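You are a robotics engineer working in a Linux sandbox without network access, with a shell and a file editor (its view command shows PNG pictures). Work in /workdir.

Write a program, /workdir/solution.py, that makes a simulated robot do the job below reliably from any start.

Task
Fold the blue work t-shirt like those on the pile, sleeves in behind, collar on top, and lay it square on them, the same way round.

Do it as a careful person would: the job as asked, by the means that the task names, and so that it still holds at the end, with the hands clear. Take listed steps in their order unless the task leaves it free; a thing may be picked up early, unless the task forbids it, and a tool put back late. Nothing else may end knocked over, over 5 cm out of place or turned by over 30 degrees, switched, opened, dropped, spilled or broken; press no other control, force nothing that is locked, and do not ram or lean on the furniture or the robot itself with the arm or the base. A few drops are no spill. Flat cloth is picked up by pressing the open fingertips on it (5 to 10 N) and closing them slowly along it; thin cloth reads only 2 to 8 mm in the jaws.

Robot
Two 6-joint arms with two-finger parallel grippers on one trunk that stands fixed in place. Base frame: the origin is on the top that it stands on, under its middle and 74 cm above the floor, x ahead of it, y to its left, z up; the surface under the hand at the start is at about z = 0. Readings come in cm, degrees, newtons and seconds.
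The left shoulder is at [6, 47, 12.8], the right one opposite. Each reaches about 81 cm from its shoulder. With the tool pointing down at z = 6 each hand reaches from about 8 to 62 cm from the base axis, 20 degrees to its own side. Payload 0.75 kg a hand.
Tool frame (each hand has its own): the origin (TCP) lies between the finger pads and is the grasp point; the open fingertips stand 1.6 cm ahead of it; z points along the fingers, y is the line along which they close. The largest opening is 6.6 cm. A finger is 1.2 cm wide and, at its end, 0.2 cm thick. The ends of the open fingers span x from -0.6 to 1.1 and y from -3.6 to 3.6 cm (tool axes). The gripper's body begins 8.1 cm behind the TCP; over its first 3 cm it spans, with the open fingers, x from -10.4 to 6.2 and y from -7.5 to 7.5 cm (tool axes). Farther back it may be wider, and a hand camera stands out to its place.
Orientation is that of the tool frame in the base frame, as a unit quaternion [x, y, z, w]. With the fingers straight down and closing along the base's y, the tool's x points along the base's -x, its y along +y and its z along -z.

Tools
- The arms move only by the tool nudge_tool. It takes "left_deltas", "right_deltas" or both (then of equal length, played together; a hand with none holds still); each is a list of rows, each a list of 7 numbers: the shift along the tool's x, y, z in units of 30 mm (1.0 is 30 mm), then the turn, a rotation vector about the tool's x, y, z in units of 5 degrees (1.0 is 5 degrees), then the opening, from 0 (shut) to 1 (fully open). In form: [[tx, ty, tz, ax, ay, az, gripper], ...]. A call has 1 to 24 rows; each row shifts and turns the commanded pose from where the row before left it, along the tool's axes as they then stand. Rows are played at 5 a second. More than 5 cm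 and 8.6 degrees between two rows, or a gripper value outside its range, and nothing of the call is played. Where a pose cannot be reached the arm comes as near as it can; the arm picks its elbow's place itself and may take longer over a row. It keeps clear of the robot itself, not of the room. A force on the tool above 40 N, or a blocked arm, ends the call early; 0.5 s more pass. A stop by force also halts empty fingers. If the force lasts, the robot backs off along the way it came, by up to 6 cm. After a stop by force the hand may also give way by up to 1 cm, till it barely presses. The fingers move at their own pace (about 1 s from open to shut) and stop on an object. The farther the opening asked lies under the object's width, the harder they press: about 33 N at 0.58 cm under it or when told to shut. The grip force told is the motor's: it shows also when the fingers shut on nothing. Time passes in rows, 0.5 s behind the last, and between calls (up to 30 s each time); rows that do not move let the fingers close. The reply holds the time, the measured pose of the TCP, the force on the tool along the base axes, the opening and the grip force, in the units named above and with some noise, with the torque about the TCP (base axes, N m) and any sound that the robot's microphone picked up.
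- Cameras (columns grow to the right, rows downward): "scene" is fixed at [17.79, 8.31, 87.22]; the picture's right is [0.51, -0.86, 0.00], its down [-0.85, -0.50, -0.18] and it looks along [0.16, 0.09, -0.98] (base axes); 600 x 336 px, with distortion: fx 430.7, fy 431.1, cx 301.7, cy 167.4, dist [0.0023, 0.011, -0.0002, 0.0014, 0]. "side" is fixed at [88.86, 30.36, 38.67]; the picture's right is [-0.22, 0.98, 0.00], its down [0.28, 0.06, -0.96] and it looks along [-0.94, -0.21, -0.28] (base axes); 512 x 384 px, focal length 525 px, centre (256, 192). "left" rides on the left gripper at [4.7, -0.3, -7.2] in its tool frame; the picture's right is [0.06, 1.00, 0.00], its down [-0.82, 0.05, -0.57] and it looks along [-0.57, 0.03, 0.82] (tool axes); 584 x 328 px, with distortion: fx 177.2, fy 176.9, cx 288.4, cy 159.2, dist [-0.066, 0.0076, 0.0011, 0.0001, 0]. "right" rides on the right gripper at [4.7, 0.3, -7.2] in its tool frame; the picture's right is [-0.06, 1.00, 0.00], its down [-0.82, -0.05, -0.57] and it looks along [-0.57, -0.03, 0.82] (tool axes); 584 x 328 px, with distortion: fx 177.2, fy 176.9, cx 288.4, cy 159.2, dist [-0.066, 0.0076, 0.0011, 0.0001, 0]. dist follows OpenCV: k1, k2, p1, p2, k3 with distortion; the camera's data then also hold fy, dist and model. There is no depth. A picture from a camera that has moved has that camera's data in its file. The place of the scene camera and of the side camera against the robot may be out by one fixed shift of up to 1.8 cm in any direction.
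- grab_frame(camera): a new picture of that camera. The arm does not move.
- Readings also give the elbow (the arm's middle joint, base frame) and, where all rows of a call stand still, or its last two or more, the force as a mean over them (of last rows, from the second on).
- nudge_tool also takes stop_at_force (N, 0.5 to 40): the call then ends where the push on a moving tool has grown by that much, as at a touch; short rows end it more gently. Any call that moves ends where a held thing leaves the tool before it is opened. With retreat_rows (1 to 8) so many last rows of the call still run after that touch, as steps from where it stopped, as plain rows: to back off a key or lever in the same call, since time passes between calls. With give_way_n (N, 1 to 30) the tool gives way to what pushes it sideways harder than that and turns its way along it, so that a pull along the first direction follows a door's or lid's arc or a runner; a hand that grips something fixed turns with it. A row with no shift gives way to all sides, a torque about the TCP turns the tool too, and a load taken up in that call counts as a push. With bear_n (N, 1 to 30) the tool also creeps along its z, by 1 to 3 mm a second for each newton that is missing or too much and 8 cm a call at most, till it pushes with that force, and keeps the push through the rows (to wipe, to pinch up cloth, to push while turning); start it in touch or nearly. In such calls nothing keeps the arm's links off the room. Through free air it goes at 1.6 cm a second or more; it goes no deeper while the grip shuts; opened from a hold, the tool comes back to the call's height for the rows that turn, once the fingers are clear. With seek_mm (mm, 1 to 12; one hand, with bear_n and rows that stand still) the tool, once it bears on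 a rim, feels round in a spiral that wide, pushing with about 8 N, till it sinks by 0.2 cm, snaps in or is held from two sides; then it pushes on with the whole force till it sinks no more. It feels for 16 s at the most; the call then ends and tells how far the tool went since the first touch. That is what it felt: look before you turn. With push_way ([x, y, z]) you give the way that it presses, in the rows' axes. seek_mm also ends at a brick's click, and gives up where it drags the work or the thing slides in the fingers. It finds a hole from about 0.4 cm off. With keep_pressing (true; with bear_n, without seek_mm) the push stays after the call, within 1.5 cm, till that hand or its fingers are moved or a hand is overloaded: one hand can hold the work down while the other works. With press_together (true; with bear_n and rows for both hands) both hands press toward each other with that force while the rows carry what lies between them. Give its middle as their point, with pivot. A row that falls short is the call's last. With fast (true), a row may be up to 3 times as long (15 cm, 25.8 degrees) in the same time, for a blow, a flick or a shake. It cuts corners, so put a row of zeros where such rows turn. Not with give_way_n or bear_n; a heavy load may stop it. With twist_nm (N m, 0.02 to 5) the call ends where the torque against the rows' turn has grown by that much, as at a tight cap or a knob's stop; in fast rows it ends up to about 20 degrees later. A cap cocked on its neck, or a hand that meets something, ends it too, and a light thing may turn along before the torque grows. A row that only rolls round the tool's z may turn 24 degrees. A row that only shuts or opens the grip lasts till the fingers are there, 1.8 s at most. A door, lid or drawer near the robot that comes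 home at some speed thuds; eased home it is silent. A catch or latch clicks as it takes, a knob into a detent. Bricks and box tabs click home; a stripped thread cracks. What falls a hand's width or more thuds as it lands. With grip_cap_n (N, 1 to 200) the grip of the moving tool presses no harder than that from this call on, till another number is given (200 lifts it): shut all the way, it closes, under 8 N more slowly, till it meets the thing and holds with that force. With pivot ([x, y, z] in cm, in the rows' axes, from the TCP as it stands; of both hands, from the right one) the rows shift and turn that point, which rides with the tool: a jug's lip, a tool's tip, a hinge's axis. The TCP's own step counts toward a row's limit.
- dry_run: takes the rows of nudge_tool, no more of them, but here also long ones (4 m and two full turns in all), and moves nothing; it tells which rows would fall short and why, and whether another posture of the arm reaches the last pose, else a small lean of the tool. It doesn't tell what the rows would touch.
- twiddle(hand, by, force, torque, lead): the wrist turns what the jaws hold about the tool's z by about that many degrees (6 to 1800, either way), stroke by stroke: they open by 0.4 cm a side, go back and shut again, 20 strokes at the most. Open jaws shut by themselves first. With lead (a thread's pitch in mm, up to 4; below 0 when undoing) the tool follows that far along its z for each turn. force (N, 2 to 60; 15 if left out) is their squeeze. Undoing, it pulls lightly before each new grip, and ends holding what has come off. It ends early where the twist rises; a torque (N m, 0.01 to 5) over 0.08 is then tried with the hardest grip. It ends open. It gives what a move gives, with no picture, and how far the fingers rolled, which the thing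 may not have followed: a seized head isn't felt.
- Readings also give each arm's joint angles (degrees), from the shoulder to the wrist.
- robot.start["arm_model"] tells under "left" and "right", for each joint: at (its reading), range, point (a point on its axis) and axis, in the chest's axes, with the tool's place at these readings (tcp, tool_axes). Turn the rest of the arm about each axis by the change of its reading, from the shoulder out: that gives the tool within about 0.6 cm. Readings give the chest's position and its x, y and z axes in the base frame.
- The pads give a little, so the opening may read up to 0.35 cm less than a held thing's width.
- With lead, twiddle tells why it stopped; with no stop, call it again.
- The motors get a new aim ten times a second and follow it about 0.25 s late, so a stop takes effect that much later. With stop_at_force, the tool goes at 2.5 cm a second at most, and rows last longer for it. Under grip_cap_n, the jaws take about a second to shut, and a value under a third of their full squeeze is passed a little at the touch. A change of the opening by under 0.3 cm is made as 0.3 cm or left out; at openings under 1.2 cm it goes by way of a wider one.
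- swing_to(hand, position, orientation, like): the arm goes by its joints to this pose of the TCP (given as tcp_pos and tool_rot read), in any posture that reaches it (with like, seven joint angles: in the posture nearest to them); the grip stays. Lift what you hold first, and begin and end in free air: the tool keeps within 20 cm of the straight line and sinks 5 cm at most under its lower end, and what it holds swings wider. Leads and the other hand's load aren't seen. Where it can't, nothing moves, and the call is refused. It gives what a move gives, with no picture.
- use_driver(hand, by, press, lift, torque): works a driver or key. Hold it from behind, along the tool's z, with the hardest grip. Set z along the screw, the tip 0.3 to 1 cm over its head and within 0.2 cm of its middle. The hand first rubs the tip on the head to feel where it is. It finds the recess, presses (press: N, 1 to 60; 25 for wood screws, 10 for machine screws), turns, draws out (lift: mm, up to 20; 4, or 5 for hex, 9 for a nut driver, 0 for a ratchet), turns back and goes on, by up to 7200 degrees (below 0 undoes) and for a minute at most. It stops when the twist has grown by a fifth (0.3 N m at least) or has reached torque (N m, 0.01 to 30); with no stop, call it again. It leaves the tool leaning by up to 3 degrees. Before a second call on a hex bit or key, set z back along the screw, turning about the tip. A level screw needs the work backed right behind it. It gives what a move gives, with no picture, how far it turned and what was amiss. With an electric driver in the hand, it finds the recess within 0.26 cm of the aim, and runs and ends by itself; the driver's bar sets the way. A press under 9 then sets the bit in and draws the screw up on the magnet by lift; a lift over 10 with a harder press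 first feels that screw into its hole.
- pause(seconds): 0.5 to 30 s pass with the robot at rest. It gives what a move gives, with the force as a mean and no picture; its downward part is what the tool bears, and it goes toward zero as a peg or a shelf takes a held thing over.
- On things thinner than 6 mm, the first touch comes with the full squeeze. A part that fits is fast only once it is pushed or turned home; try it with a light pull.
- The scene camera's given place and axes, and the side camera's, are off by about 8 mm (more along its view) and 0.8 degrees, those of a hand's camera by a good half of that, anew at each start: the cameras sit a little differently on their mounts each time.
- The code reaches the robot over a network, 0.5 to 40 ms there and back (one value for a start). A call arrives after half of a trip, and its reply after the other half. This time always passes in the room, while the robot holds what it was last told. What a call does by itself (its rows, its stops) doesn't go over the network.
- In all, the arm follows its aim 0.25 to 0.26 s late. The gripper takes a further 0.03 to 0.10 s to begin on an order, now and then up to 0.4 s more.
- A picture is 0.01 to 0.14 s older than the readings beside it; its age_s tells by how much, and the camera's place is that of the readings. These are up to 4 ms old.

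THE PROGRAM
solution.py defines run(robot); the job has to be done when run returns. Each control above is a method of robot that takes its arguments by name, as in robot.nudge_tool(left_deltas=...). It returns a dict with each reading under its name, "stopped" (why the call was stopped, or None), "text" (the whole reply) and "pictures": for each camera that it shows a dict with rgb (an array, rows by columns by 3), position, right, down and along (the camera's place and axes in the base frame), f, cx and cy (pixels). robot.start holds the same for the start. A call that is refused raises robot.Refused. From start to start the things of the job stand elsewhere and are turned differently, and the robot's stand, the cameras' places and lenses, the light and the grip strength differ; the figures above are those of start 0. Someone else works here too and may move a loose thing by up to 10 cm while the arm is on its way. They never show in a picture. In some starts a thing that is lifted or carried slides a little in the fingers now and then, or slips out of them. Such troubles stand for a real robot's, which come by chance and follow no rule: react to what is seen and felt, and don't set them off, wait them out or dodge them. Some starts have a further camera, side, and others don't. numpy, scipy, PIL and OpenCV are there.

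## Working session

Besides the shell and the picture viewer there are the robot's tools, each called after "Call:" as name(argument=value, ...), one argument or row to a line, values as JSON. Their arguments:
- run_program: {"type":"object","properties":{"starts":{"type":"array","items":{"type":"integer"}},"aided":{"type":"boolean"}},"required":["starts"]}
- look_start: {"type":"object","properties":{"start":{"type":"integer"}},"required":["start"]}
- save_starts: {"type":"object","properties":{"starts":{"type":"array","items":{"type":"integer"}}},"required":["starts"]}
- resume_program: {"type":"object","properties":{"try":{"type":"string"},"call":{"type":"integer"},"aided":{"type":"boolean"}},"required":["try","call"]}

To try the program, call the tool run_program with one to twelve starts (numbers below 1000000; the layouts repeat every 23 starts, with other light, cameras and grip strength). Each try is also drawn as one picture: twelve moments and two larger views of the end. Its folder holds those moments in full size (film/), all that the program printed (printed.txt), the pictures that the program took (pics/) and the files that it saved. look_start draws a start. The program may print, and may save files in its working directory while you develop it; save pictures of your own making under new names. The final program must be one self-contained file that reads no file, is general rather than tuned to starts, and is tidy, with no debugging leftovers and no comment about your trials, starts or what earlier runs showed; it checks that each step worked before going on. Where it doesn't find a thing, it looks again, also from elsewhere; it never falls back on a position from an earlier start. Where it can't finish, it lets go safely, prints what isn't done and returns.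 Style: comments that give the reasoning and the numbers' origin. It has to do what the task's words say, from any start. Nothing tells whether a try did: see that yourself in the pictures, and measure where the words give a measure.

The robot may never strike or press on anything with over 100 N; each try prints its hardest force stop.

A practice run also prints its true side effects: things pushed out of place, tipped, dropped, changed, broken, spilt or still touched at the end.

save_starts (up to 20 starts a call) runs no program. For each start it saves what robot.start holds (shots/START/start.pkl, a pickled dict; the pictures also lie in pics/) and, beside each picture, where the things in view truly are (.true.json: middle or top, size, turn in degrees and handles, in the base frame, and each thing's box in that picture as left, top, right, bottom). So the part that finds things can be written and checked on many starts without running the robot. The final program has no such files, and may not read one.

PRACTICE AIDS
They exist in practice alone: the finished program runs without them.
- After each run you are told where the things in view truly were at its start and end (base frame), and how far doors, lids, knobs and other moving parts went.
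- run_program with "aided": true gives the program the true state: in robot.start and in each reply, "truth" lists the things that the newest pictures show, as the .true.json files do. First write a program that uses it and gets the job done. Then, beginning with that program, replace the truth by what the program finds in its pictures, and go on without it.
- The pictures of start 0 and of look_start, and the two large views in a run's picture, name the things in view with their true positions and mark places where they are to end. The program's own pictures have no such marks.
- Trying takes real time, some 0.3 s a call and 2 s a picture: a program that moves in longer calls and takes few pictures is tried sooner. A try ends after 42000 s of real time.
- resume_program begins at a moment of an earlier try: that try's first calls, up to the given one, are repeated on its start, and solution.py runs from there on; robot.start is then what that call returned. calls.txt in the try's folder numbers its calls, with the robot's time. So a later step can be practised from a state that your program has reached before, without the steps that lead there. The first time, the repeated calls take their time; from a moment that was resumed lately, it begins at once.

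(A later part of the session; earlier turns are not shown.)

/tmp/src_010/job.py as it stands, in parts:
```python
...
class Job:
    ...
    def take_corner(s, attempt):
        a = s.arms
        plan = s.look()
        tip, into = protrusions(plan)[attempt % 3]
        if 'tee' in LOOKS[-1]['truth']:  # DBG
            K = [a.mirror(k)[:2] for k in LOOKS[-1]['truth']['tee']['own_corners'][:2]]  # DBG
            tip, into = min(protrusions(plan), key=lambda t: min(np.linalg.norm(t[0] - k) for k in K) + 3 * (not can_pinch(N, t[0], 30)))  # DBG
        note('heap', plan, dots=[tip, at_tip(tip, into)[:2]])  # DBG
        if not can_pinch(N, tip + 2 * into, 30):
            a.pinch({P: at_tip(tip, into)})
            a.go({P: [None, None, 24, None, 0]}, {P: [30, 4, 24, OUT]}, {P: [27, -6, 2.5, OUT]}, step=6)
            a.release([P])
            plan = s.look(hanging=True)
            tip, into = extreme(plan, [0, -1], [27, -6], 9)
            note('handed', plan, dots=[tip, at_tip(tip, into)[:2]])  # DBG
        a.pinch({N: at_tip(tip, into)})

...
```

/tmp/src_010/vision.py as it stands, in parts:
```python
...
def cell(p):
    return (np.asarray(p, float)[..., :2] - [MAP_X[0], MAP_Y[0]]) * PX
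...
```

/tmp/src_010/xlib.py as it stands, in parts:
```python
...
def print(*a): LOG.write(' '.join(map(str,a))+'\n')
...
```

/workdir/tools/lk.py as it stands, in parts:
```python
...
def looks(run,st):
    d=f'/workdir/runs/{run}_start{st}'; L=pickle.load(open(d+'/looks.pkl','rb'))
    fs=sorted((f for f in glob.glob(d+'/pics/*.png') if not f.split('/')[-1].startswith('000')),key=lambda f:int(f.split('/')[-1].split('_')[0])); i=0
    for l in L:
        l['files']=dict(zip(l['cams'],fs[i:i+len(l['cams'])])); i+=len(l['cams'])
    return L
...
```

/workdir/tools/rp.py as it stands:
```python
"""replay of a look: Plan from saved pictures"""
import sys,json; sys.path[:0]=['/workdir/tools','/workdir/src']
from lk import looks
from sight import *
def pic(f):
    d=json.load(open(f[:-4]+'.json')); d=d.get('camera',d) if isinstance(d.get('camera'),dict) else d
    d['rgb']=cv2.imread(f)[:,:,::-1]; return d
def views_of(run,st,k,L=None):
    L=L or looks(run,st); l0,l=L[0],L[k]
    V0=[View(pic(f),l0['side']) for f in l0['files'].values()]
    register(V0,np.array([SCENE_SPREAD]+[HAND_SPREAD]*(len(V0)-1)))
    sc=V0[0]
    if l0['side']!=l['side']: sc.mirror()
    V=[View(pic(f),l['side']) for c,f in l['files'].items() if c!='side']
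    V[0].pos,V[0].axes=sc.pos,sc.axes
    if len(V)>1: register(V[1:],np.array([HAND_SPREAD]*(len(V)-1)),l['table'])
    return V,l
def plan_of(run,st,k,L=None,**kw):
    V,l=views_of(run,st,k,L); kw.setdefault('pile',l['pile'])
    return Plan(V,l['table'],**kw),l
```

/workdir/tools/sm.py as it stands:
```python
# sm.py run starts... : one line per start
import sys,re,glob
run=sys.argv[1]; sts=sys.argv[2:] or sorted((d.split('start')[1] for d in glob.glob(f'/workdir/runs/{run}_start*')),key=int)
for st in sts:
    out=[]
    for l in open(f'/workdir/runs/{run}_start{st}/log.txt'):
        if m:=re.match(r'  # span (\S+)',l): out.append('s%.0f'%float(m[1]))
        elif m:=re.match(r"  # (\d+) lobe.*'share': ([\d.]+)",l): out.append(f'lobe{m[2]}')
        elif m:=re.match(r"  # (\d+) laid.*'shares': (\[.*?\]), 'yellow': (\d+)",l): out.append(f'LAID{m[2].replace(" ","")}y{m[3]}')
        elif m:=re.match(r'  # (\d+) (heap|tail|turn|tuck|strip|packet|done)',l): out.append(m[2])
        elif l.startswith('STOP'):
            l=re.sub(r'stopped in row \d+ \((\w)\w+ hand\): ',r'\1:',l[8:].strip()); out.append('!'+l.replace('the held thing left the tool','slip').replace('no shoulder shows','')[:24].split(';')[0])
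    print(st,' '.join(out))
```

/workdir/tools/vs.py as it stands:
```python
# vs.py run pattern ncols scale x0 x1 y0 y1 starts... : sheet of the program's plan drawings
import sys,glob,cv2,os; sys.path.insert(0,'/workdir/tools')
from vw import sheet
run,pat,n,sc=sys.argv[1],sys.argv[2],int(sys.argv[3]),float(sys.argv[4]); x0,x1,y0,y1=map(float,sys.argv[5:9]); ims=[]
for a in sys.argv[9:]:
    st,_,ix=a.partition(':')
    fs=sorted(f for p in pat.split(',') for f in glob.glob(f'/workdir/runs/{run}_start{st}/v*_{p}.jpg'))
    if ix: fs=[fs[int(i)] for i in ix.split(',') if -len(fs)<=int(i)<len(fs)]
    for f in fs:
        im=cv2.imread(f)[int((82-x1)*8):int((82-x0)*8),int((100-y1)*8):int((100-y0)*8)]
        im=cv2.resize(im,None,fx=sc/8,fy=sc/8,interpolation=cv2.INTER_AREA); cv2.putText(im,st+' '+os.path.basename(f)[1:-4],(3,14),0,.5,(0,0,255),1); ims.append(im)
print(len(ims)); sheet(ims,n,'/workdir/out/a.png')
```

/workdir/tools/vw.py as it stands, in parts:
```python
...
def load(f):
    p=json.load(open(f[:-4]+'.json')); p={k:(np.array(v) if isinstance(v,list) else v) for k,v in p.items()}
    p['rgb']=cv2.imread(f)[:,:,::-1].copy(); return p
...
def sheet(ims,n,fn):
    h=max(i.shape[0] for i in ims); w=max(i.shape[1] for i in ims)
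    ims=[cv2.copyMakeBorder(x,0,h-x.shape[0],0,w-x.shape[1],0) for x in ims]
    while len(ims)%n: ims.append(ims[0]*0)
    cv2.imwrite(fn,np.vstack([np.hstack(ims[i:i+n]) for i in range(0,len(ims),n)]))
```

Call:
run_program(
  starts=[0,1,2,3,4,5,7,9,10,14,16,19],
  aided=true,
)

```text
start 0: the program ran to its end; ended at 70 s after 44 calls; force stops 0; side effects: none; picture: runs/012_start0/film.png
truly, at the start (base frame, cm): blue work t-shirt middle [41.1, 7.0, 4.4], its own corners (two of the hem, then the upper outer ends) [[38.7, 0.5, 0.1], [48.7, 18.9, 0.8], [49.0, 8.7, 0.1], [46.2, 5.9, 0.1]], the middle of its top edge [50.9, 9.6, 0.1], 14% lying open; folded blue t-shirt middle [36.8, 60.7, 4.9], turned 93.0 degrees; folded blue t-shirt middle [35.8, 59.5, 2.9], turned 94.0 degrees; folded blue t-shirt middle [36.2, 60.4, 0.9], turned 92.0 degrees
truly, at the end (base frame, cm): blue work t-shirt middle [30.6, -4.7, 0.8], its own corners (two of the hem, then the upper outer ends) [[43.3, 31.7, 0.6], [25.1, 29.5, 0.2], [33.5, -21.2, 0.2], [58.0, -21.3, 0.9]], the middle of its top edge [23.0, -33.7, 0.2], 64% lying open; folded blue t-shirt middle [36.8, 60.7, 4.9], turned 93.0 degrees; folded blue t-shirt middle [35.8, 59.5, 2.9], turned 94.0 degrees; folded blue t-shirt middle [36.2, 60.4, 0.9], turned 92.0 degrees

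start 1: the program ran to its end; ended at 232 s after 143 calls; force stops 0; side effects: tee pile was pushed out of place; picture: runs/012_start1/film.png
truly, at the start (base frame, cm): blue work t-shirt middle [34.8, -17.4, 4.4], its own corners (two of the hem, then the upper outer ends) [[36.8, -24.1, 0.1], [34.0, -3.2, 0.8], [40.3, -11.4, 0.1], [39.7, -15.3, 0.1]], the middle of its top edge [41.3, -9.6, 0.1], 14% lying open; folded blue t-shirt middle [33.1, 23.7, 4.9], turned 82.0 degrees; folded blue t-shirt middle [31.9, 23.9, 2.9], turned 84.0 degrees; folded blue t-shirt middle [32.6, 24.4, 0.9], turned 81.0 degrees
truly, at the end (base frame, cm): blue work t-shirt middle [48.5, -4.2, 1.4], its own corners (two of the hem, then the upper outer ends) [[39.1, 1.0, 1.4], [42.1, 27.9, 0.2], [28.0, 5.4, 0.1], [51.6, -33.8, 0.2]], the middle of its top edge [43.5, -23.3, 1.3], 36% lying open; folded blue t-shirt middle [40.9, 54.0, 4.9], turned 88.0 degrees; folded blue t-shirt middle [39.0, 53.5, 2.9], turned 89.0 degrees; folded blue t-shirt middle [39.6, 54.4, 0.9], turned 86.0 degrees

start 2: the program ran to its end; ended at 96 s after 57 calls; force stops 0; side effects: tee pile was pushed out of place; picture: runs/012_start2/film.png
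truly, at the start (base frame, cm): blue work t-shirt middle [21.3, 22.8, 4.4], its own corners (two of the hem, then the upper outer ends) [[23.9, 29.3, 0.1], [13.4, 11.1, 0.9], [13.3, 21.4, 0.1], [16.2, 24.1, 0.1]], the middle of its top edge [11.5, 20.5, 0.1], 14% lying open; folded blue t-shirt middle [30.1, -15.1, 4.9], turned -106.0 degrees; folded blue t-shirt middle [31.2, -14.7, 2.9], turned -105.0 degrees; folded blue t-shirt middle [30.5, -14.8, 0.9], turned -108.0 degrees
truly, at the end (base frame, cm): blue work t-shirt middle [30.2, -1.6, 0.5], its own corners (two of the hem, then the upper outer ends) [[43.7, 33.5, 1.0], [24.0, 33.4, 0.2], [35.5, -18.8, 0.1], [59.2, -16.9, 1.2]], the middle of its top edge [25.4, -32.2, 0.2], 68% lying open; folded blue t-shirt middle [40.9, -53.6, 4.9], turned -89.0 degrees; folded blue t-shirt middle [41.5, -52.7, 2.9], turned -88.0 degrees; folded blue t-shirt middle [41.2, -53.5, 0.9], turned -91.0 degrees

start 3: the program ran to its end; ended at 233 s after 127 calls; force stops 0; side effects: tee pile was pushed out of place; work tee is still touched; picture: runs/012_start3/film.png
truly, at the start (base frame, cm): blue work t-shirt middle [23.5, 16.2, 4.4], its own corners (two of the hem, then the upper outer ends) [[25.0, 23.0, 0.1], [17.5, 3.4, 0.9], [15.8, 13.5, 0.1], [18.2, 16.6, 0.1]], the middle of its top edge [14.2, 12.4, 0.1], 14% lying open; folded blue t-shirt middle [31.0, -23.1, 4.9], turned -101.0 degrees; folded blue t-shirt middle [32.1, -23.2, 2.9], turned -100.0 degrees; folded blue t-shirt middle [31.4, -23.4, 0.9], turned -102.0 degrees
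truly, at the end (base frame, cm): blue work t-shirt middle [44.4, 4.6, 1.6], its own corners (two of the hem, then the upper outer ends) [[42.1, 36.3, 0.2], [35.6, 21.2, 0.4], [50.5, -19.9, 2.7], [31.5, 8.6, 0.1]], the middle of its top edge [42.8, -22.5, 0.2], 35% lying open

start 4: the program ran to its end; ended at 76 s after 46 calls; force stops 0; side effects: none; picture: runs/012_start4/film.png
truly, at the start (base frame, cm): blue work t-shirt middle [40.3, 4.9, 4.4], its own corners (two of the hem, then the upper outer ends) [[41.0, -2.0, 0.1], [41.9, 18.9, 0.8], [46.7, 9.9, 0.1], [45.4, 6.1, 0.1]], the middle of its top edge [48.0, 11.4, 0.1], 14% lying open; folded blue t-shirt middle [37.0, 54.0, 4.9], turned 95.0 degrees; folded blue t-shirt middle [36.0, 52.6, 2.9], turned 96.0 degrees
truly, at the end (base frame, cm): blue work t-shirt middle [31.8, -5.9, 0.7], its own corners (two of the hem, then the upper outer ends) [[44.3, 30.0, 0.8], [25.5, 28.3, 0.2], [35.7, -21.4, 0.2], [60.3, -21.8, 1.0]], the middle of its top edge [24.8, -35.5, 0.2], 68% lying open; folded blue t-shirt middle [37.0, 54.0, 4.9], turned 95.0 degrees; folded blue t-shirt middle [36.0, 52.6, 2.9], turned 96.0 degrees; folded blue t-shirt middle [36.5, 53.6, 0.9], turned 93.0 degrees

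start 5: the program ran to its end; ended at 99 s after 58 calls; force stops 0; side effects: tee pile was pushed out of place; picture: runs/012_start5/film.png
truly, at the start (base frame, cm): blue work t-shirt middle [39.6, -20.9, 4.4], its own corners (two of the hem, then the upper outer ends) [[37.7, -27.6, 0.1], [46.3, -8.4, 0.8], [47.4, -18.6, 0.1], [44.8, -21.6, 0.1]], the middle of its top edge [49.1, -17.6, 0.1], 14% lying open; folded blue t-shirt middle [31.1, 20.2, 4.9], turned 78.0 degrees; folded blue t-shirt middle [30.0, 20.1, 2.9], turned 79.0 degrees; folded blue t-shirt middle [30.7, 20.3, 0.9], turned 76.0 degrees
truly, at the end (base frame, cm): blue work t-shirt middle [30.1, -5.3, 0.5], its own corners (two of the hem, then the upper outer ends) [[43.9, 30.0, 0.5], [25.5, 30.0, 0.2], [33.9, -22.5, 0.1], [58.3, -20.8, 1.3]], the middle of its top edge [23.9, -35.7, 0.2], 67% lying open; folded blue t-shirt middle [41.6, 54.1, 4.9], turned 84.0 degrees; folded blue t-shirt middle [39.9, 54.1, 2.9], turned 85.0 degrees; folded blue t-shirt middle [40.6, 54.9, 0.9], turned 83.0 degrees

start 7: the program ran to its end; ended at 232 s after 150 calls; force stops 0; side effects: tee pile was pushed out of place; work tee is still touched; picture: runs/012_start7/film.png
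truly, at the start (base frame, cm): blue work t-shirt middle [35.7, -14.6, 4.4], its own corners (two of the hem, then the upper outer ends) [[37.1, -21.4, 0.1], [35.9, -0.4, 0.8], [41.6, -9.0, 0.1], [40.7, -12.8, 0.1]], the middle of its top edge [42.7, -7.3, 0.1], 14% lying open; folded blue t-shirt middle [35.5, 34.5, 4.9], turned 102.0 degrees; folded blue t-shirt middle [34.7, 33.7, 2.9], turned 103.0 degrees; folded blue t-shirt middle [35.1, 34.1, 0.9], turned 100.0 degrees
truly, at the end (base frame, cm): blue work t-shirt middle [47.0, -3.5, 1.7], its own corners (two of the hem, then the upper outer ends) [[54.3, -37.7, 0.5], [35.7, -36.2, 0.2], [25.4, 9.4, 0.1], [44.4, 4.3, 2.4]], the middle of its top edge [52.1, 28.2, 1.7], 42% lying open; folded blue t-shirt middle [40.7, 53.3, 4.9], turned 88.0 degrees; folded blue t-shirt middle [38.9, 52.8, 2.9], turned 89.0 degrees; folded blue t-shirt middle [39.5, 53.6, 0.9], turned 87.0 degrees
/workdir/src/sight.py:111: RuntimeWarning: overflow encountered in square
  w = seen * facing / (1 + (miss / gate)**2)**2

start 9: the program ran to its end; ended at 103 s after 65 calls; force stops 0; side effects: tee pile was pushed out of place; picture: runs/012_start9/film.png
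truly, at the start (base frame, cm): blue work t-shirt middle [36.6, -12.4, 4.4], its own corners (two of the hem, then the upper outer ends) [[37.0, -19.4, 0.1], [39.0, 1.5, 0.8], [43.3, -7.8, 0.1], [41.8, -11.5, 0.1]], the middle of its top edge [44.7, -6.3, 0.1], 14% lying open; folded blue t-shirt middle [30.0, 20.6, 4.9], turned 73.0 degrees; folded blue t-shirt middle [28.9, 20.1, 2.9], turned 74.0 degrees; folded blue t-shirt middle [29.7, 20.3, 0.9], turned 72.0 degrees
truly, at the end (base frame, cm): blue work t-shirt middle [26.4, -6.1, 1.3], its own corners (two of the hem, then the upper outer ends) [[32.7, 30.0, 0.2], [22.5, 27.3, 0.2], [31.4, -21.9, 1.7], [31.4, -22.6, 2.0]], the middle of its top edge [26.2, -35.8, 0.2], 44% lying open; folded blue t-shirt middle [40.9, 55.5, 4.9], turned 89.0 degrees; folded blue t-shirt middle [39.1, 54.8, 2.9], turned 90.0 degrees; folded blue t-shirt middle [39.5, 55.7, 0.9], turned 87.0 degrees

start 10: the program ran to its end; ended at 239 s after 142 calls; force stops 0; side effects: tee pile was pushed out of place; picture: runs/012_start10/film.png
truly, at the start (base frame, cm): blue work t-shirt middle [39.1, -16.7, 4.4], its own corners (two of the hem, then the upper outer ends) [[37.4, -23.5, 0.1], [45.5, -4.1, 0.9], [46.9, -14.3, 0.1], [44.3, -17.3, 0.1]], the middle of its top edge [48.6, -13.3, 0.1], 14% lying open; folded blue t-shirt middle [35.8, 28.4, 4.9], turned 88.0 degrees; folded blue t-shirt middle [34.5, 27.9, 2.9], turned 89.0 degrees; folded blue t-shirt middle [35.2, 28.8, 0.9], turned 86.0 degrees
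truly, at the end (base frame, cm): blue work t-shirt middle [29.2, -4.6, 0.6], its own corners (two of the hem, then the upper outer ends) [[41.3, 18.3, 1.9], [21.5, 27.6, 0.2], [34.6, -23.4, 0.3], [58.1, -19.1, 0.7]], the middle of its top edge [24.1, -34.3, 0.2], 63% lying open; folded blue t-shirt middle [40.3, 54.0, 4.9], turned 92.0 degrees; folded blue t-shirt middle [38.5, 53.0, 2.9], turned 92.0 degrees; folded blue t-shirt middle [38.9, 53.9, 0.9], turned 89.0 degrees
/workdir/src/sight.py:111: RuntimeWarning: overflow encountered in square
  w = seen * facing / (1 + (miss / gate)**2)**2

start 14: the program ran to its end; ended at 235 s after 141 calls; force stops 1, the hardest at 47 N; side effects: tee pile was pushed out of place; work tee is still touched; picture: runs/012_start14/film.png
truly, at the start (base frame, cm): blue work t-shirt middle [22.0, 23.3, 4.4], its own corners (two of the hem, then the upper outer ends) [[22.9, 30.2, 0.1], [17.1, 10.1, 0.8], [14.6, 20.0, 0.1], [16.7, 23.3, 0.1]], the middle of its top edge [13.0, 18.7, 0.1], 14% lying open; folded blue t-shirt middle [28.6, -18.3, 4.9], turned -93.0 degrees; folded blue t-shirt middle [29.8, -18.0, 2.9], turned -92.0 degrees; folded blue t-shirt middle [29.2, -18.9, 0.9], turned -95.0 degrees
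truly, at the end (base frame, cm): blue work t-shirt middle [46.5, 8.8, 1.3], its own corners (two of the hem, then the upper outer ends) [[34.3, -0.8, 1.4], [50.3, -28.5, 0.2], [30.6, -7.7, 0.1], [50.2, 45.4, 6.0]], the middle of its top edge [32.8, 27.0, 0.4], 50% lying open; folded blue t-shirt middle [38.8, -53.8, 4.9], turned -98.0 degrees; folded blue t-shirt middle [39.3, -53.6, 2.9], turned -96.0 degrees; folded blue t-shirt middle [38.6, -54.0, 0.9], turned -99.0 degrees

start 16: the program ran to its end; ended at 255 s after 168 calls; force stops 0; side effects: none; picture: runs/012_start16/film.png
truly, at the start (base frame, cm): blue work t-shirt middle [35.9, 14.9, 4.4], its own corners (two of the hem, then the upper outer ends) [[36.8, 7.9, 0.1], [37.2, 28.9, 0.8], [42.2, 20.0, 0.1], [41.0, 16.2, 0.1]], the middle of its top edge [43.4, 21.6, 0.1], 14% lying open; folded blue t-shirt middle [36.4, 63.4, 4.9], turned 89.0 degrees; folded blue t-shirt middle [35.3, 62.7, 2.9], turned 91.0 degrees
truly, at the end (base frame, cm): blue work t-shirt middle [48.2, -4.9, 2.3], its own corners (two of the hem, then the upper outer ends) [[45.8, -1.5, 0.2], [40.4, 26.1, 1.8], [40.9, -10.1, 0.8], [32.6, -17.1, 1.5]], the middle of its top edge [54.2, -29.5, 1.0], 23% lying open

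start 19: the program ran to its end; ended at 96 s after 57 calls; force stops 0; side effects: tee pile was pushed out of place; picture: runs/012_start19/film.png
truly, at the start (base frame, cm): blue work t-shirt middle [23.8, 19.5, 4.4], its own corners (two of the hem, then the upper outer ends) [[27.2, 25.6, 0.1], [14.3, 9.0, 0.8], [15.7, 19.2, 0.1], [18.9, 21.5, 0.1]], the middle of its top edge [13.8, 18.6, 0.1], 14% lying open; folded blue t-shirt middle [27.6, -17.6, 4.9], turned -92.0 degrees; folded blue t-shirt middle [28.9, -17.0, 2.9], turned -91.0 degrees; folded blue t-shirt middle [28.3, -18.0, 0.9], turned -93.0 degrees
truly, at the end (base frame, cm): blue work t-shirt middle [31.5, -2.9, 0.7], its own corners (two of the hem, then the upper outer ends) [[46.2, 32.7, 1.3], [26.1, 31.4, 0.2], [33.4, -19.6, 0.1], [58.2, -19.7, 0.7]], the middle of its top edge [24.0, -32.3, 0.2], 66% lying open; folded blue t-shirt middle [42.2, -53.5, 4.9], turned -86.0 degrees; folded blue t-shirt middle [42.5, -52.4, 2.9], turned -85.0 degrees; folded blue t-shirt middle [42.1, -53.0, 0.9], turned -88.0 degrees
```

```bash
cd /workdir; python3 tools/sm.py 012; python3 tools/vs.py 012 tuck,laid,strip 4 3.6 -5 70 -55 55 0 2 4 5 9 10 19
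```

```text
0 heap tail s69 lobe0.95 s56 LAID[0.88,1.0]y11 tuck LAID[0.8,0.95]y0 !the first side is not fo
1 heap tail !r:slip tail s76 lobe0.98 s61 LAID[0.73,0.0]y0 heap !l:slip LAID[0.78,0.0]y0 heap tail s69 lobe0.87 s56 lobe0.65 s76 lobe0.87 s56 lobe0.43 s76 ! !dev cap fold
2 heap tail s75 lobe0.99 s57 LAID[1.0,0.88]y12 tuck LAID[1.0,0.96]y11 !the first side is not fo
3 heap tail !the tail is out of reach heap tail !the tail is out of reach heap tail !the tail is out of reach heap tail !the tail is out of reach heap tail !the tail is out of reach heap tail s70 lobe0.39 !the pinch is empty tail s66 lobe0.37 !the pinch is empty !dev cap fold
4 heap tail s74 lobe0.91 s59 LAID[0.88,1.0]y12 tuck LAID[0.9,0.89]y11 !the first side is not fo
5 heap tail s74 lobe0.93 s59 LAID[0.98,0.98]y11 tuck LAID[0.98,0.98]y12 !the first side is not fo
7 heap tail s74 lobe0.32 s52 !l:slip tail s74 lobe0.66 s60 !no cloth where it should tail !the tail is out of reach heap tail s69 lobe0.12 s50 lobe0.81 s62 !no cloth where it should tail s68 lobe0.27 !dev cap fold
9 heap tail s75 lobe0.95 s60 LAID[0.98,1.0]y13 tuck LAID[0.98,0.91]y10 tuck strip !the sides are not folded
10 heap tail s69 lobe0.84 s48 lobe0.84 s52 !no cloth where it should tail s70 lobe0.82 s49 lobe0.78 s57 !no cloth where it should tail s75 lobe0.95 s57 LAID[1.0,0.89]y11 tuck LAID[0.93,0.77]y0 !the first side is not fo
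14 heap tail !the tail is out of reach heap tail !the tail is out of reach heap tail !the tail is out of reach heap tail !r:slip tail s74 lobe0.4 s70 lobe0.34 !r:the force on the tool  tail s74 lobe0.87 !the pinch is empty tail s77 lobe0.27 !dev cap fold
16 heap tail s75 lobe0.76 s55 lobe0.62 s76 lobe0.87 s56 lobe0.73 s78 ! heap tail s74 lobe0.74 s43 lobe0.86 s66 lobe0.4 s75 lobe0.89 s63 ! !dev cap fold
19 heap tail s74 lobe0.93 s57 LAID[0.98,0.98]y13 tuck LAID[0.98,0.98]y8 !the first side is not fo
23
```

View /workdir/out/a.png

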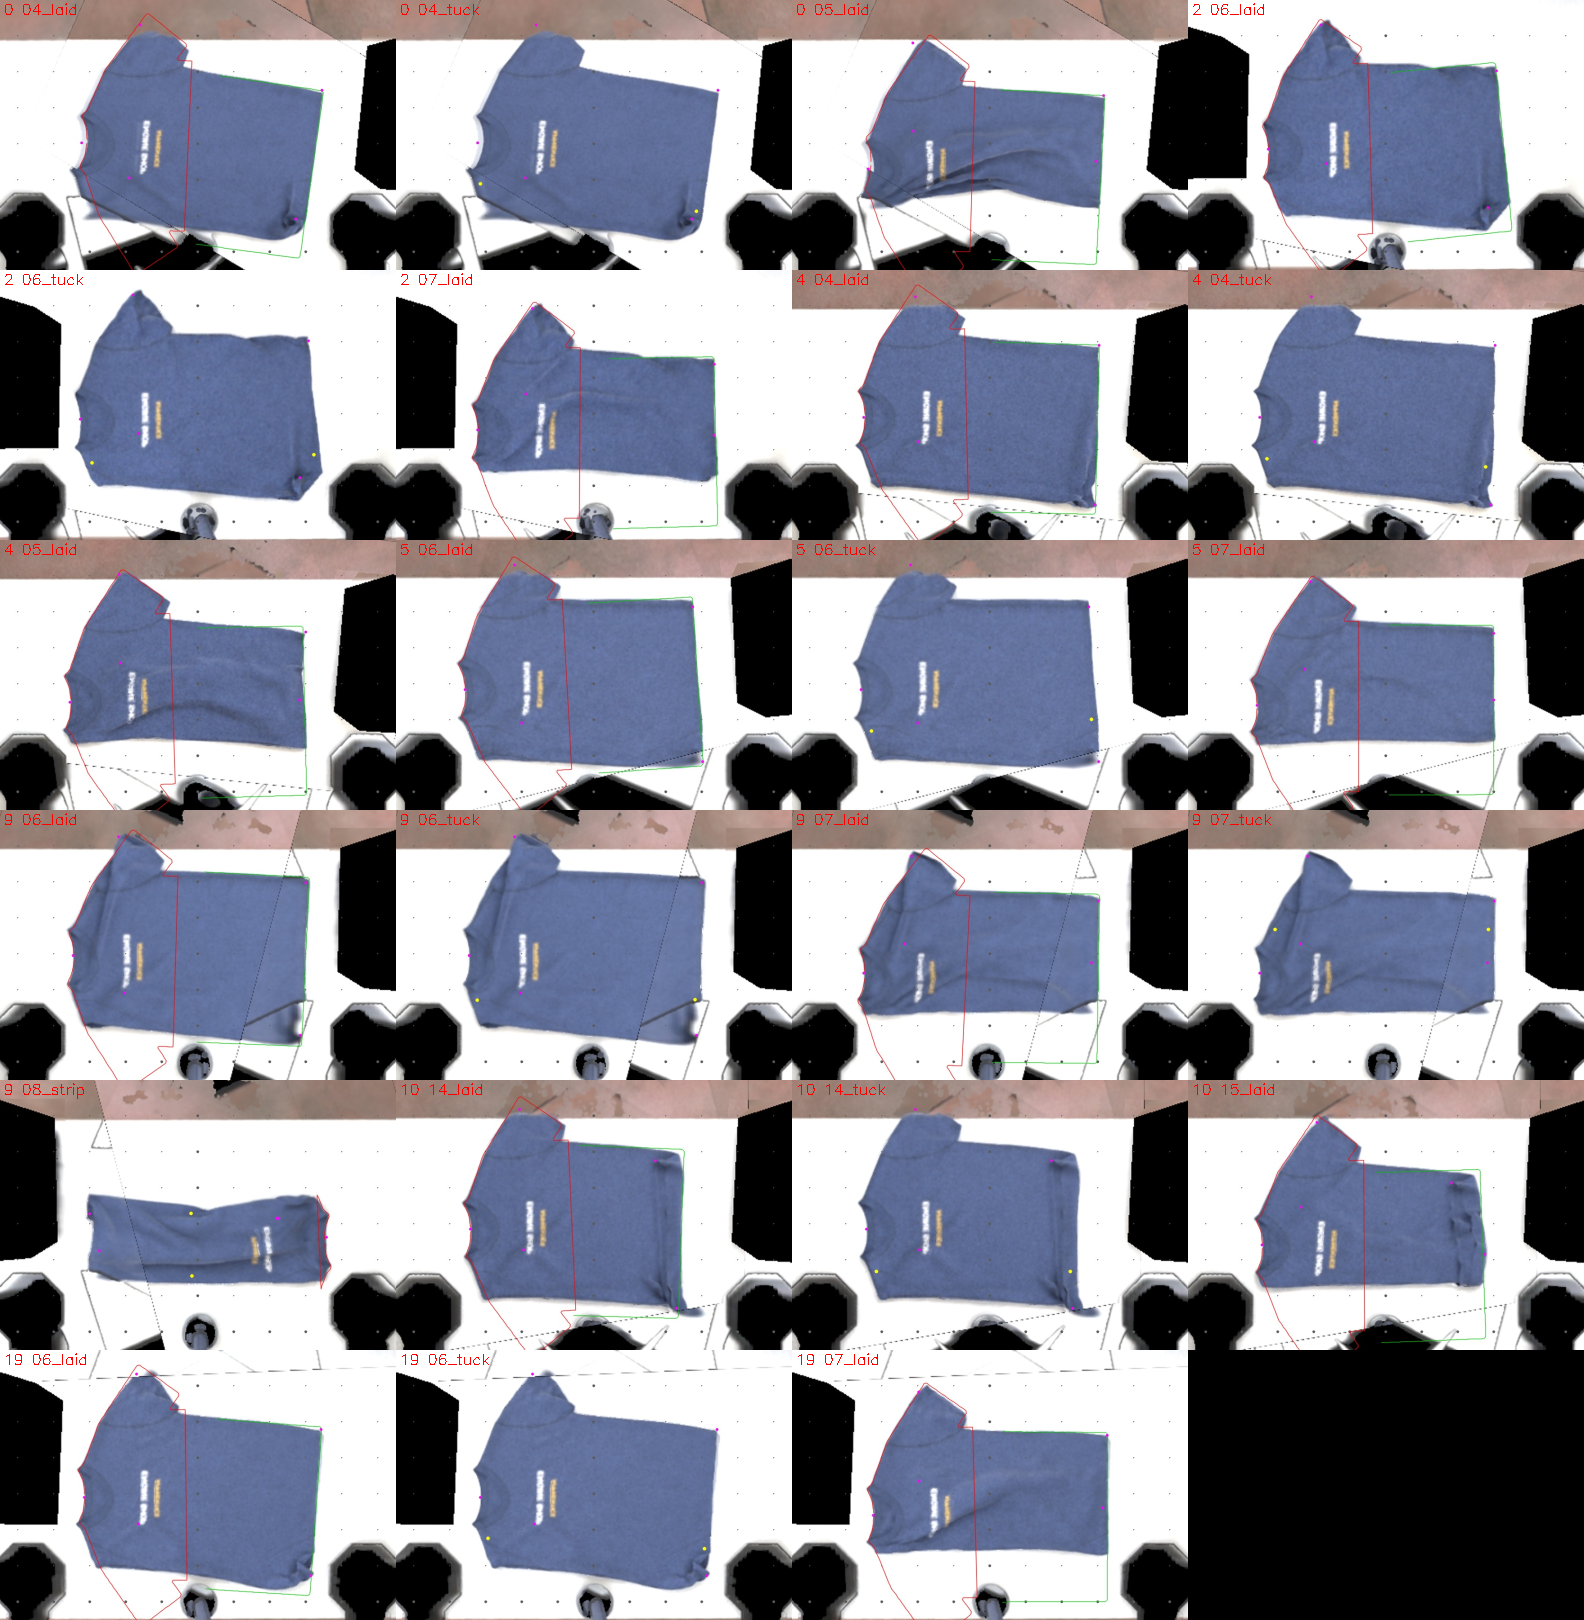

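```bash
cd /workdir; for s in 0 2 4 5 9 10 19; do echo == $s; grep -E "# [0-9]+ (laid|tuck|strip)" runs/012_start$s/log.txt | sed "s/'//g; s/shares.*near/near/; s/, /,/g" | cut -c1-200; done; grep -v truth runs/012_start5/log.txt | tail -9 | cut -c1-200; python3 tools/vs.py 012 lobe 5 3.0 5 70 -45 55 1 7 10 16 14 3
```

```text
== 0
  # 4 laid {pose: [30.61,32.52,-8.19],turns: [-2.54,-8.11],length: 64.91,near: [-20.4,-19.9,-21.1,-19.4,-19.3],far: [24.0,23.8,23.5]} area 2838 dots []
  # 4 tuck {} area 2838 dots [[18.8,31.5],[11.2,-28.5]]
  # 5 laid {pose: [24.45,34.67,-4.03],turns: [-1.67,-2.98],length: 65.68,near: [-11.5,-7.8,-5.0,-6.3,-7.6],far: [23.2,23.5,23.4]} area 2093 dots []
== 2
  # 6 laid {pose: [27.74,34.15,1.19],turns: [1.6,5.72],length: 67.0,near: [-17.9,-18.8,-20.4,-21.9,-22.9],far: [23.7,22.4,22.7]} area 2922 dots []
  # 6 tuck {} area 2922 dots [[16.3,29.3],[18.6,-32.3]]
  # 7 laid {pose: [24.88,33.77,-2.17],turns: [-0.42,1.33],length: 67.78,near: [-10.8,-9.9,-9.3,-10.2,-10.8],far: [23.9,22.6,23.0]} area 2329 dots []
== 4
  # 4 laid {pose: [29.17,36.36,-3.14],turns: [1.27,-1.38],length: 66.4,near: [-19.2,-19.2,-20.0,-20.5,-20.9],far: [23.7,23.2,23.3]} area 2905 dots []
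  # 4 tuck {} area 2905 dots [[17.5,32.9],[15.1,-27.9]]
  # 5 laid {pose: [24.88,36.86,-2.06],turns: [1.77,1.3],length: 66.68,near: [-11.0,-9.5,-9.4,-9.6,-10.3],far: [23.7,23.0,22.7]} area 2300 dots []
== 5
  # 6 laid {pose: [28.13,37.29,2.13],turns: [3.15,3.64],length: 66.32,near: [-19.8,-20.6,-21.8,-23.1,-23.3],far: [24.0,23.5,22.9]} area 2989 dots []
  # 6 tuck {} area 2989 dots [[16.8,32.8],[20.1,-28.3]]
  # 7 laid {pose: [23.67,37.41,-0.87],turns: [-0.07,-0.02],length: 67.47,near: [-10.5,-9.7,-9.1,-9.1,-9.2],far: [24.0,23.7,23.4]} area 2301 dots []
== 9
  # 6 laid {pose: [28.62,36.1,-0.8],turns: [-1.66,-2.61],length: 66.1,near: [-19.2,-19.5,-21.1,-22.1,-22.7],far: [24.6,24.2,23.6]} area 2904 dots []
  # 6 tuck {} area 2904 dots [[17.1,32.3],[17.2,-28.2]]
  # 7 laid {pose: [23.83,36.42,-0.74],turns: [-2.74,-0.87],length: 66.6,near: [-11.1,-10.0,-9.8,-9.4,-9.7],far: [24.0,23.7,23.5]} area 2248 dots []
  # 7 tuck {} area 2248 dots [[36.7,30.7],[36.7,-28.6]]
  # 8 strip {share: 1.0,left: [-12.9,-11.7,-9.3,-11.5,-12.9],right: [11.6,11.2,11.5,11.1,10.4]} area 1475 dots [[15.4,1.6],[32.8,1.8]]
== 10
  # 14 laid {pose: [28.27,35.88,-1.1],turns: [2.52,-1.97],length: 60.27,near: [-19.1,-18.6,-19.3,-19.8,-21.0],far: [24.7,23.8,22.4]} area 2635 dots []
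  # 14 tuck {} area 2635 dots [[16.7,31.4],[16.6,-22.4]]
  # 15 laid {pose: [23.66,35.92,-1.93],turns: [0.32,1.98],length: 63.02,near: [-11.6,-10.4,-9.8,-9.0,-9.2],far: [23.7,22.9,22.0]} area 2167 dots []
== 19
  # 6 laid {pose: [29.33,33.12,-3.72],turns: [0.63,-4.04],length: 66.13,near: [-19.4,-19.4,-20.3,-21.7,-22.3],far: [24.3,24.0,23.4]} area 2958 dots []
  # 6 tuck {} area 2958 dots [[17.6,29.3],[14.7,-30.8]]
  # 7 laid {pose: [24.03,33.95,-0.5],turns: [1.5,-0.14],length: 66.73,near: [-10.4,-9.5,-9.7,-9.3,-9.7],far: [23.7,23.8,23.4]} area 2300 dots []
t=80.7 w=860 n=4 P[30.0, 50.0, 40.0, -90.0] t4 e[-0.2, 0.0, -0.6] F[-6.0, -0.0, -9.0] o6.6 N[30.0, -50.0, 40.0, 90.0] t4 e[-0.4, 0.3, -0.1] F[-4.0, -0.0, -9.0] o6.6
  # 6 laid {'pose': [28.13, 37.29, 2.13], 'turns': [3.15, 3.64], 'length': 66.32, 'shares': [0.98, 0.98], 'yellow': 11.81, 'ink': [0.16, -18.73], 'near': [-19.8, -20.6, -21.8, -23.1, -23.3], 'far': [2
  # 6 tuck {} area 2989 dots [[16.8, 32.8], [20.1, -28.3]]
t=90.4 w=993 n=15 P[16.8, 32.8, 1.4, -87.9] t0 e[0.4, -0.5, 0.5] F[-1.0, -0.0, 19.0] o0.38 N[20.1, -28.3, 1.3, 92.1] t0 e[0.5, 0.3, 0.6] F[-3.0, -2.0, 16.0] o0.29
t=95.1 w=1063 n=21 P[13.5, 33.1, 2.2, -87.9] t0 e[0.3, -0.2, 0.1] F[5.0, -7.0, 1.0] o0.34 N[13.5, -28.5, 2.2, 92.1] t0 e[0.6, 0.1, -0.0] F[5.0, 7.0, 3.0] o0.29
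t=97.1 w=1088 n=7 P[13.5, 33.1, 14.2, -87.9] t0 e[0.0, 0.2, -0.5] F[1.0, -1.0, -7.0] o2.93 N[13.5, -28.5, 14.2, 92.1] t0 e[0.2, -0.2, -0.8] F[1.0, 0.0, -5.0] o2.98
t=98.4 w=1089 n=3 P[30.0, 50.0, 40.0, -90.0] t4 e[-0.3, 0.3, -0.4] F[-7.0, -1.0, -11.0] o6.55 N[30.0, -50.0, 40.0, 90.0] t4 e[-0.2, 0.1, -0.3] F[-6.0, 1.0, -10.0] o6.55
  # 7 laid {'pose': [23.67, 37.41, -0.87], 'turns': [-0.07, -0.02], 'length': 67.47, 'shares': [0.98, 0.98], 'yellow': 12.69, 'ink': [0.6, -18.68], 'near': [-10.5, -9.7, -9.1, -9.1, -9.2], 'far': [24.
STOPPED the first side is not folded in
29
```

View /workdir/out/a.png

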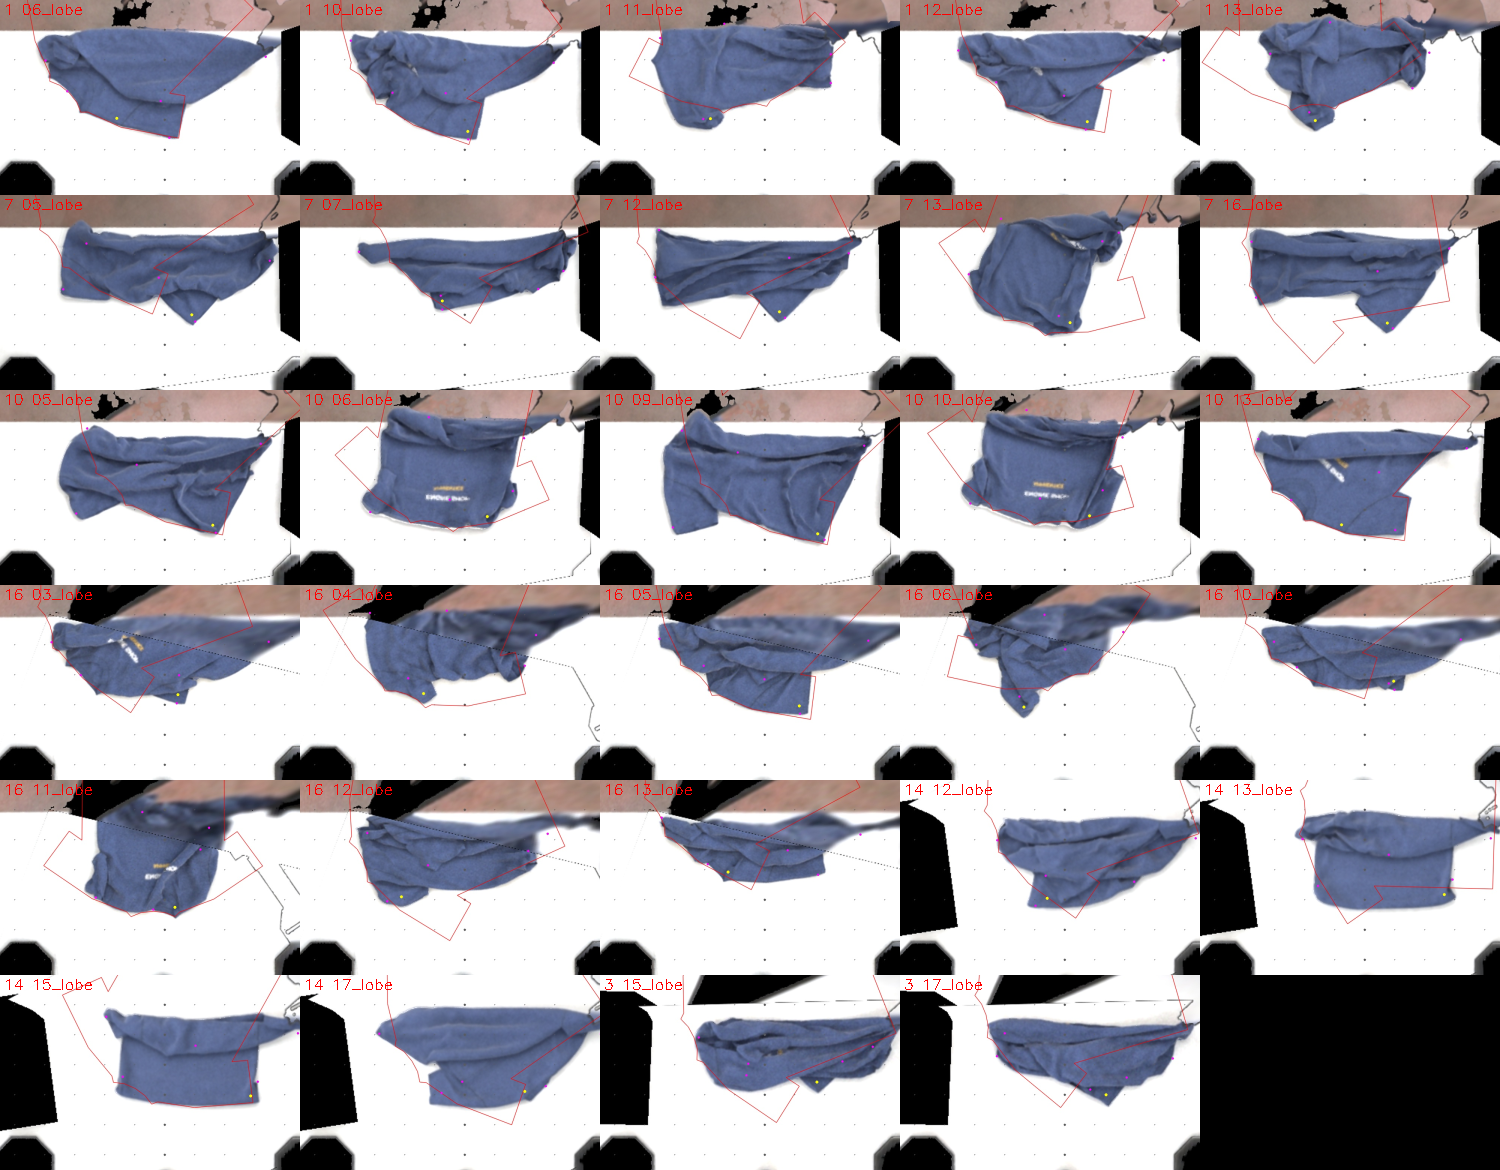

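```bash
cd /workdir; cat > tools/heaps.py <<'E'
import sys,re,glob,pickle; sys.path[:0]=['/workdir/tools','/workdir/src']
from rp import *
out=[]
for run in sys.argv[1:]:
  for d in sorted(glob.glob(f'/workdir/runs/{run}_start*')):
    st=d.split('start')[1]
    try: L=looks(run,st)
    except Exception as e: continue
    ks=[k for k,l in enumerate(L) if l['tag']=='heap' and 'tee' in l['truth'] and l['truth']['tee']['lies_open']<.16+0*k]
    if not ks: continue
    try: pl,l=plan_of(run,st,ks[0],L,hanging=True)
    except Exception as e: print(run,st,e); continue
    out.append((run,st,pl.cloth,np.clip(pl.rgb*300,0,255).astype(np.uint8),l))
pickle.dump(out,open('/tmp/heaps.pkl','wb')); print(len(out))
E
python3 -c "
import pickle;L=pickle.load(open('runs/012_start3/looks.pkl','rb'));print(L[3]['truth']['tee'])"; python3 tools/heaps.py 010 011 012
cat > /tmp/t.py <<'E'
import sys,pickle; sys.path[:0]=['/workdir/tools','/workdir/src']
import os; os.chdir('/tmp')
from job import *
from vw import sheet
H=pickle.load(open('/tmp/heaps.pkl','rb')); ims=[]
for sg in (2,3,4,5,6,8):
    m=[]
    for run,st,c,rgb,l in H:
        t=l['truth']['tee']; h=np.array(t['own_corners'][1][:2])*[1,l['side']]
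        b=np.where(c,cv2.GaussianBlur(c.astype(np.float32),(0,0),sg*PX),9); near=np.linalg.norm(GRID-h,axis=-1)<6
        m.append(b[~near&(np.linalg.norm(GRID-h,axis=-1)>9)].min()-b[near].min())
    print(sg,'wins',sum(x>0 for x in m),'of',len(m),np.round(sorted(m)[:8],3))
for run,st,c,rgb,l in H:
    if run=='011': continue
    t=l['truth']['tee']; im=np.ascontiguousarray(rgb[:,:,::-1]); cs,_=cv2.findContours(c.astype(np.uint8),0,1); cv2.drawContours(im,cs,-1,(0,0,255),1)
    for q,col in ((t['own_corners'][1],(0,255,0)),(t['neck'],(255,0,255))): cv2.circle(im,tuple(cell([q[0],q[1]*l['side']]).astype(int)[::-1].tolist()),2,col,-1)
    i,j=cell([t['centre'][0],t['centre'][1]*l['side']]).astype(int); im=cv2.resize(im[i-72:i+72,j-72:j+72][::-1,::-1],None,fx=1.5,fy=1.5); cv2.putText(im,f'{run} {st}',(3,14),0,.5,(0,0,255),1); ims.append(im)
sheet(ims,7,'/workdir/out/a.png')
E
python3 /tmp/t.py
```

```text
{'name': 'blue work t-shirt', 'centre': [23.5, 16.2, 4.4], 'corners': [[34.6, 10.8, 3.5], [25.2, 28.8, 0.9], [8.3, 16.8, 0.7], [17.5, 3.4, 0.9]], 'top_z': 11.7, 'own_corners': [[25.0, 23.0, 0.1], [17.5, 3.4, 0.9], [15.8, 13.5, 0.1], [18.2, 16.6, 0.1]], 'lies_open': 0.14, 'neck': [14.2, 12.4, 0.1]}
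33
2 wins 26 of 33 [-0.198 -0.143 -0.011 -0.008 -0.004 -0.001 -0.001  0.002]
3 wins 30 of 33 [-0.17  -0.14  -0.004  0.     0.005  0.007  0.009  0.011]
4 wins 27 of 33 [-0.163 -0.145 -0.016 -0.016 -0.007 -0.002  0.     0.001]
5 wins 21 of 33 [-0.167 -0.155 -0.031 -0.03  -0.023 -0.02  -0.014 -0.011]
6 wins 15 of 33 [-0.176 -0.164 -0.042 -0.039 -0.034 -0.034 -0.025 -0.023]
8 wins 2 of 33 [-0.187 -0.175 -0.045 -0.043 -0.042 -0.039 -0.031 -0.031]
```

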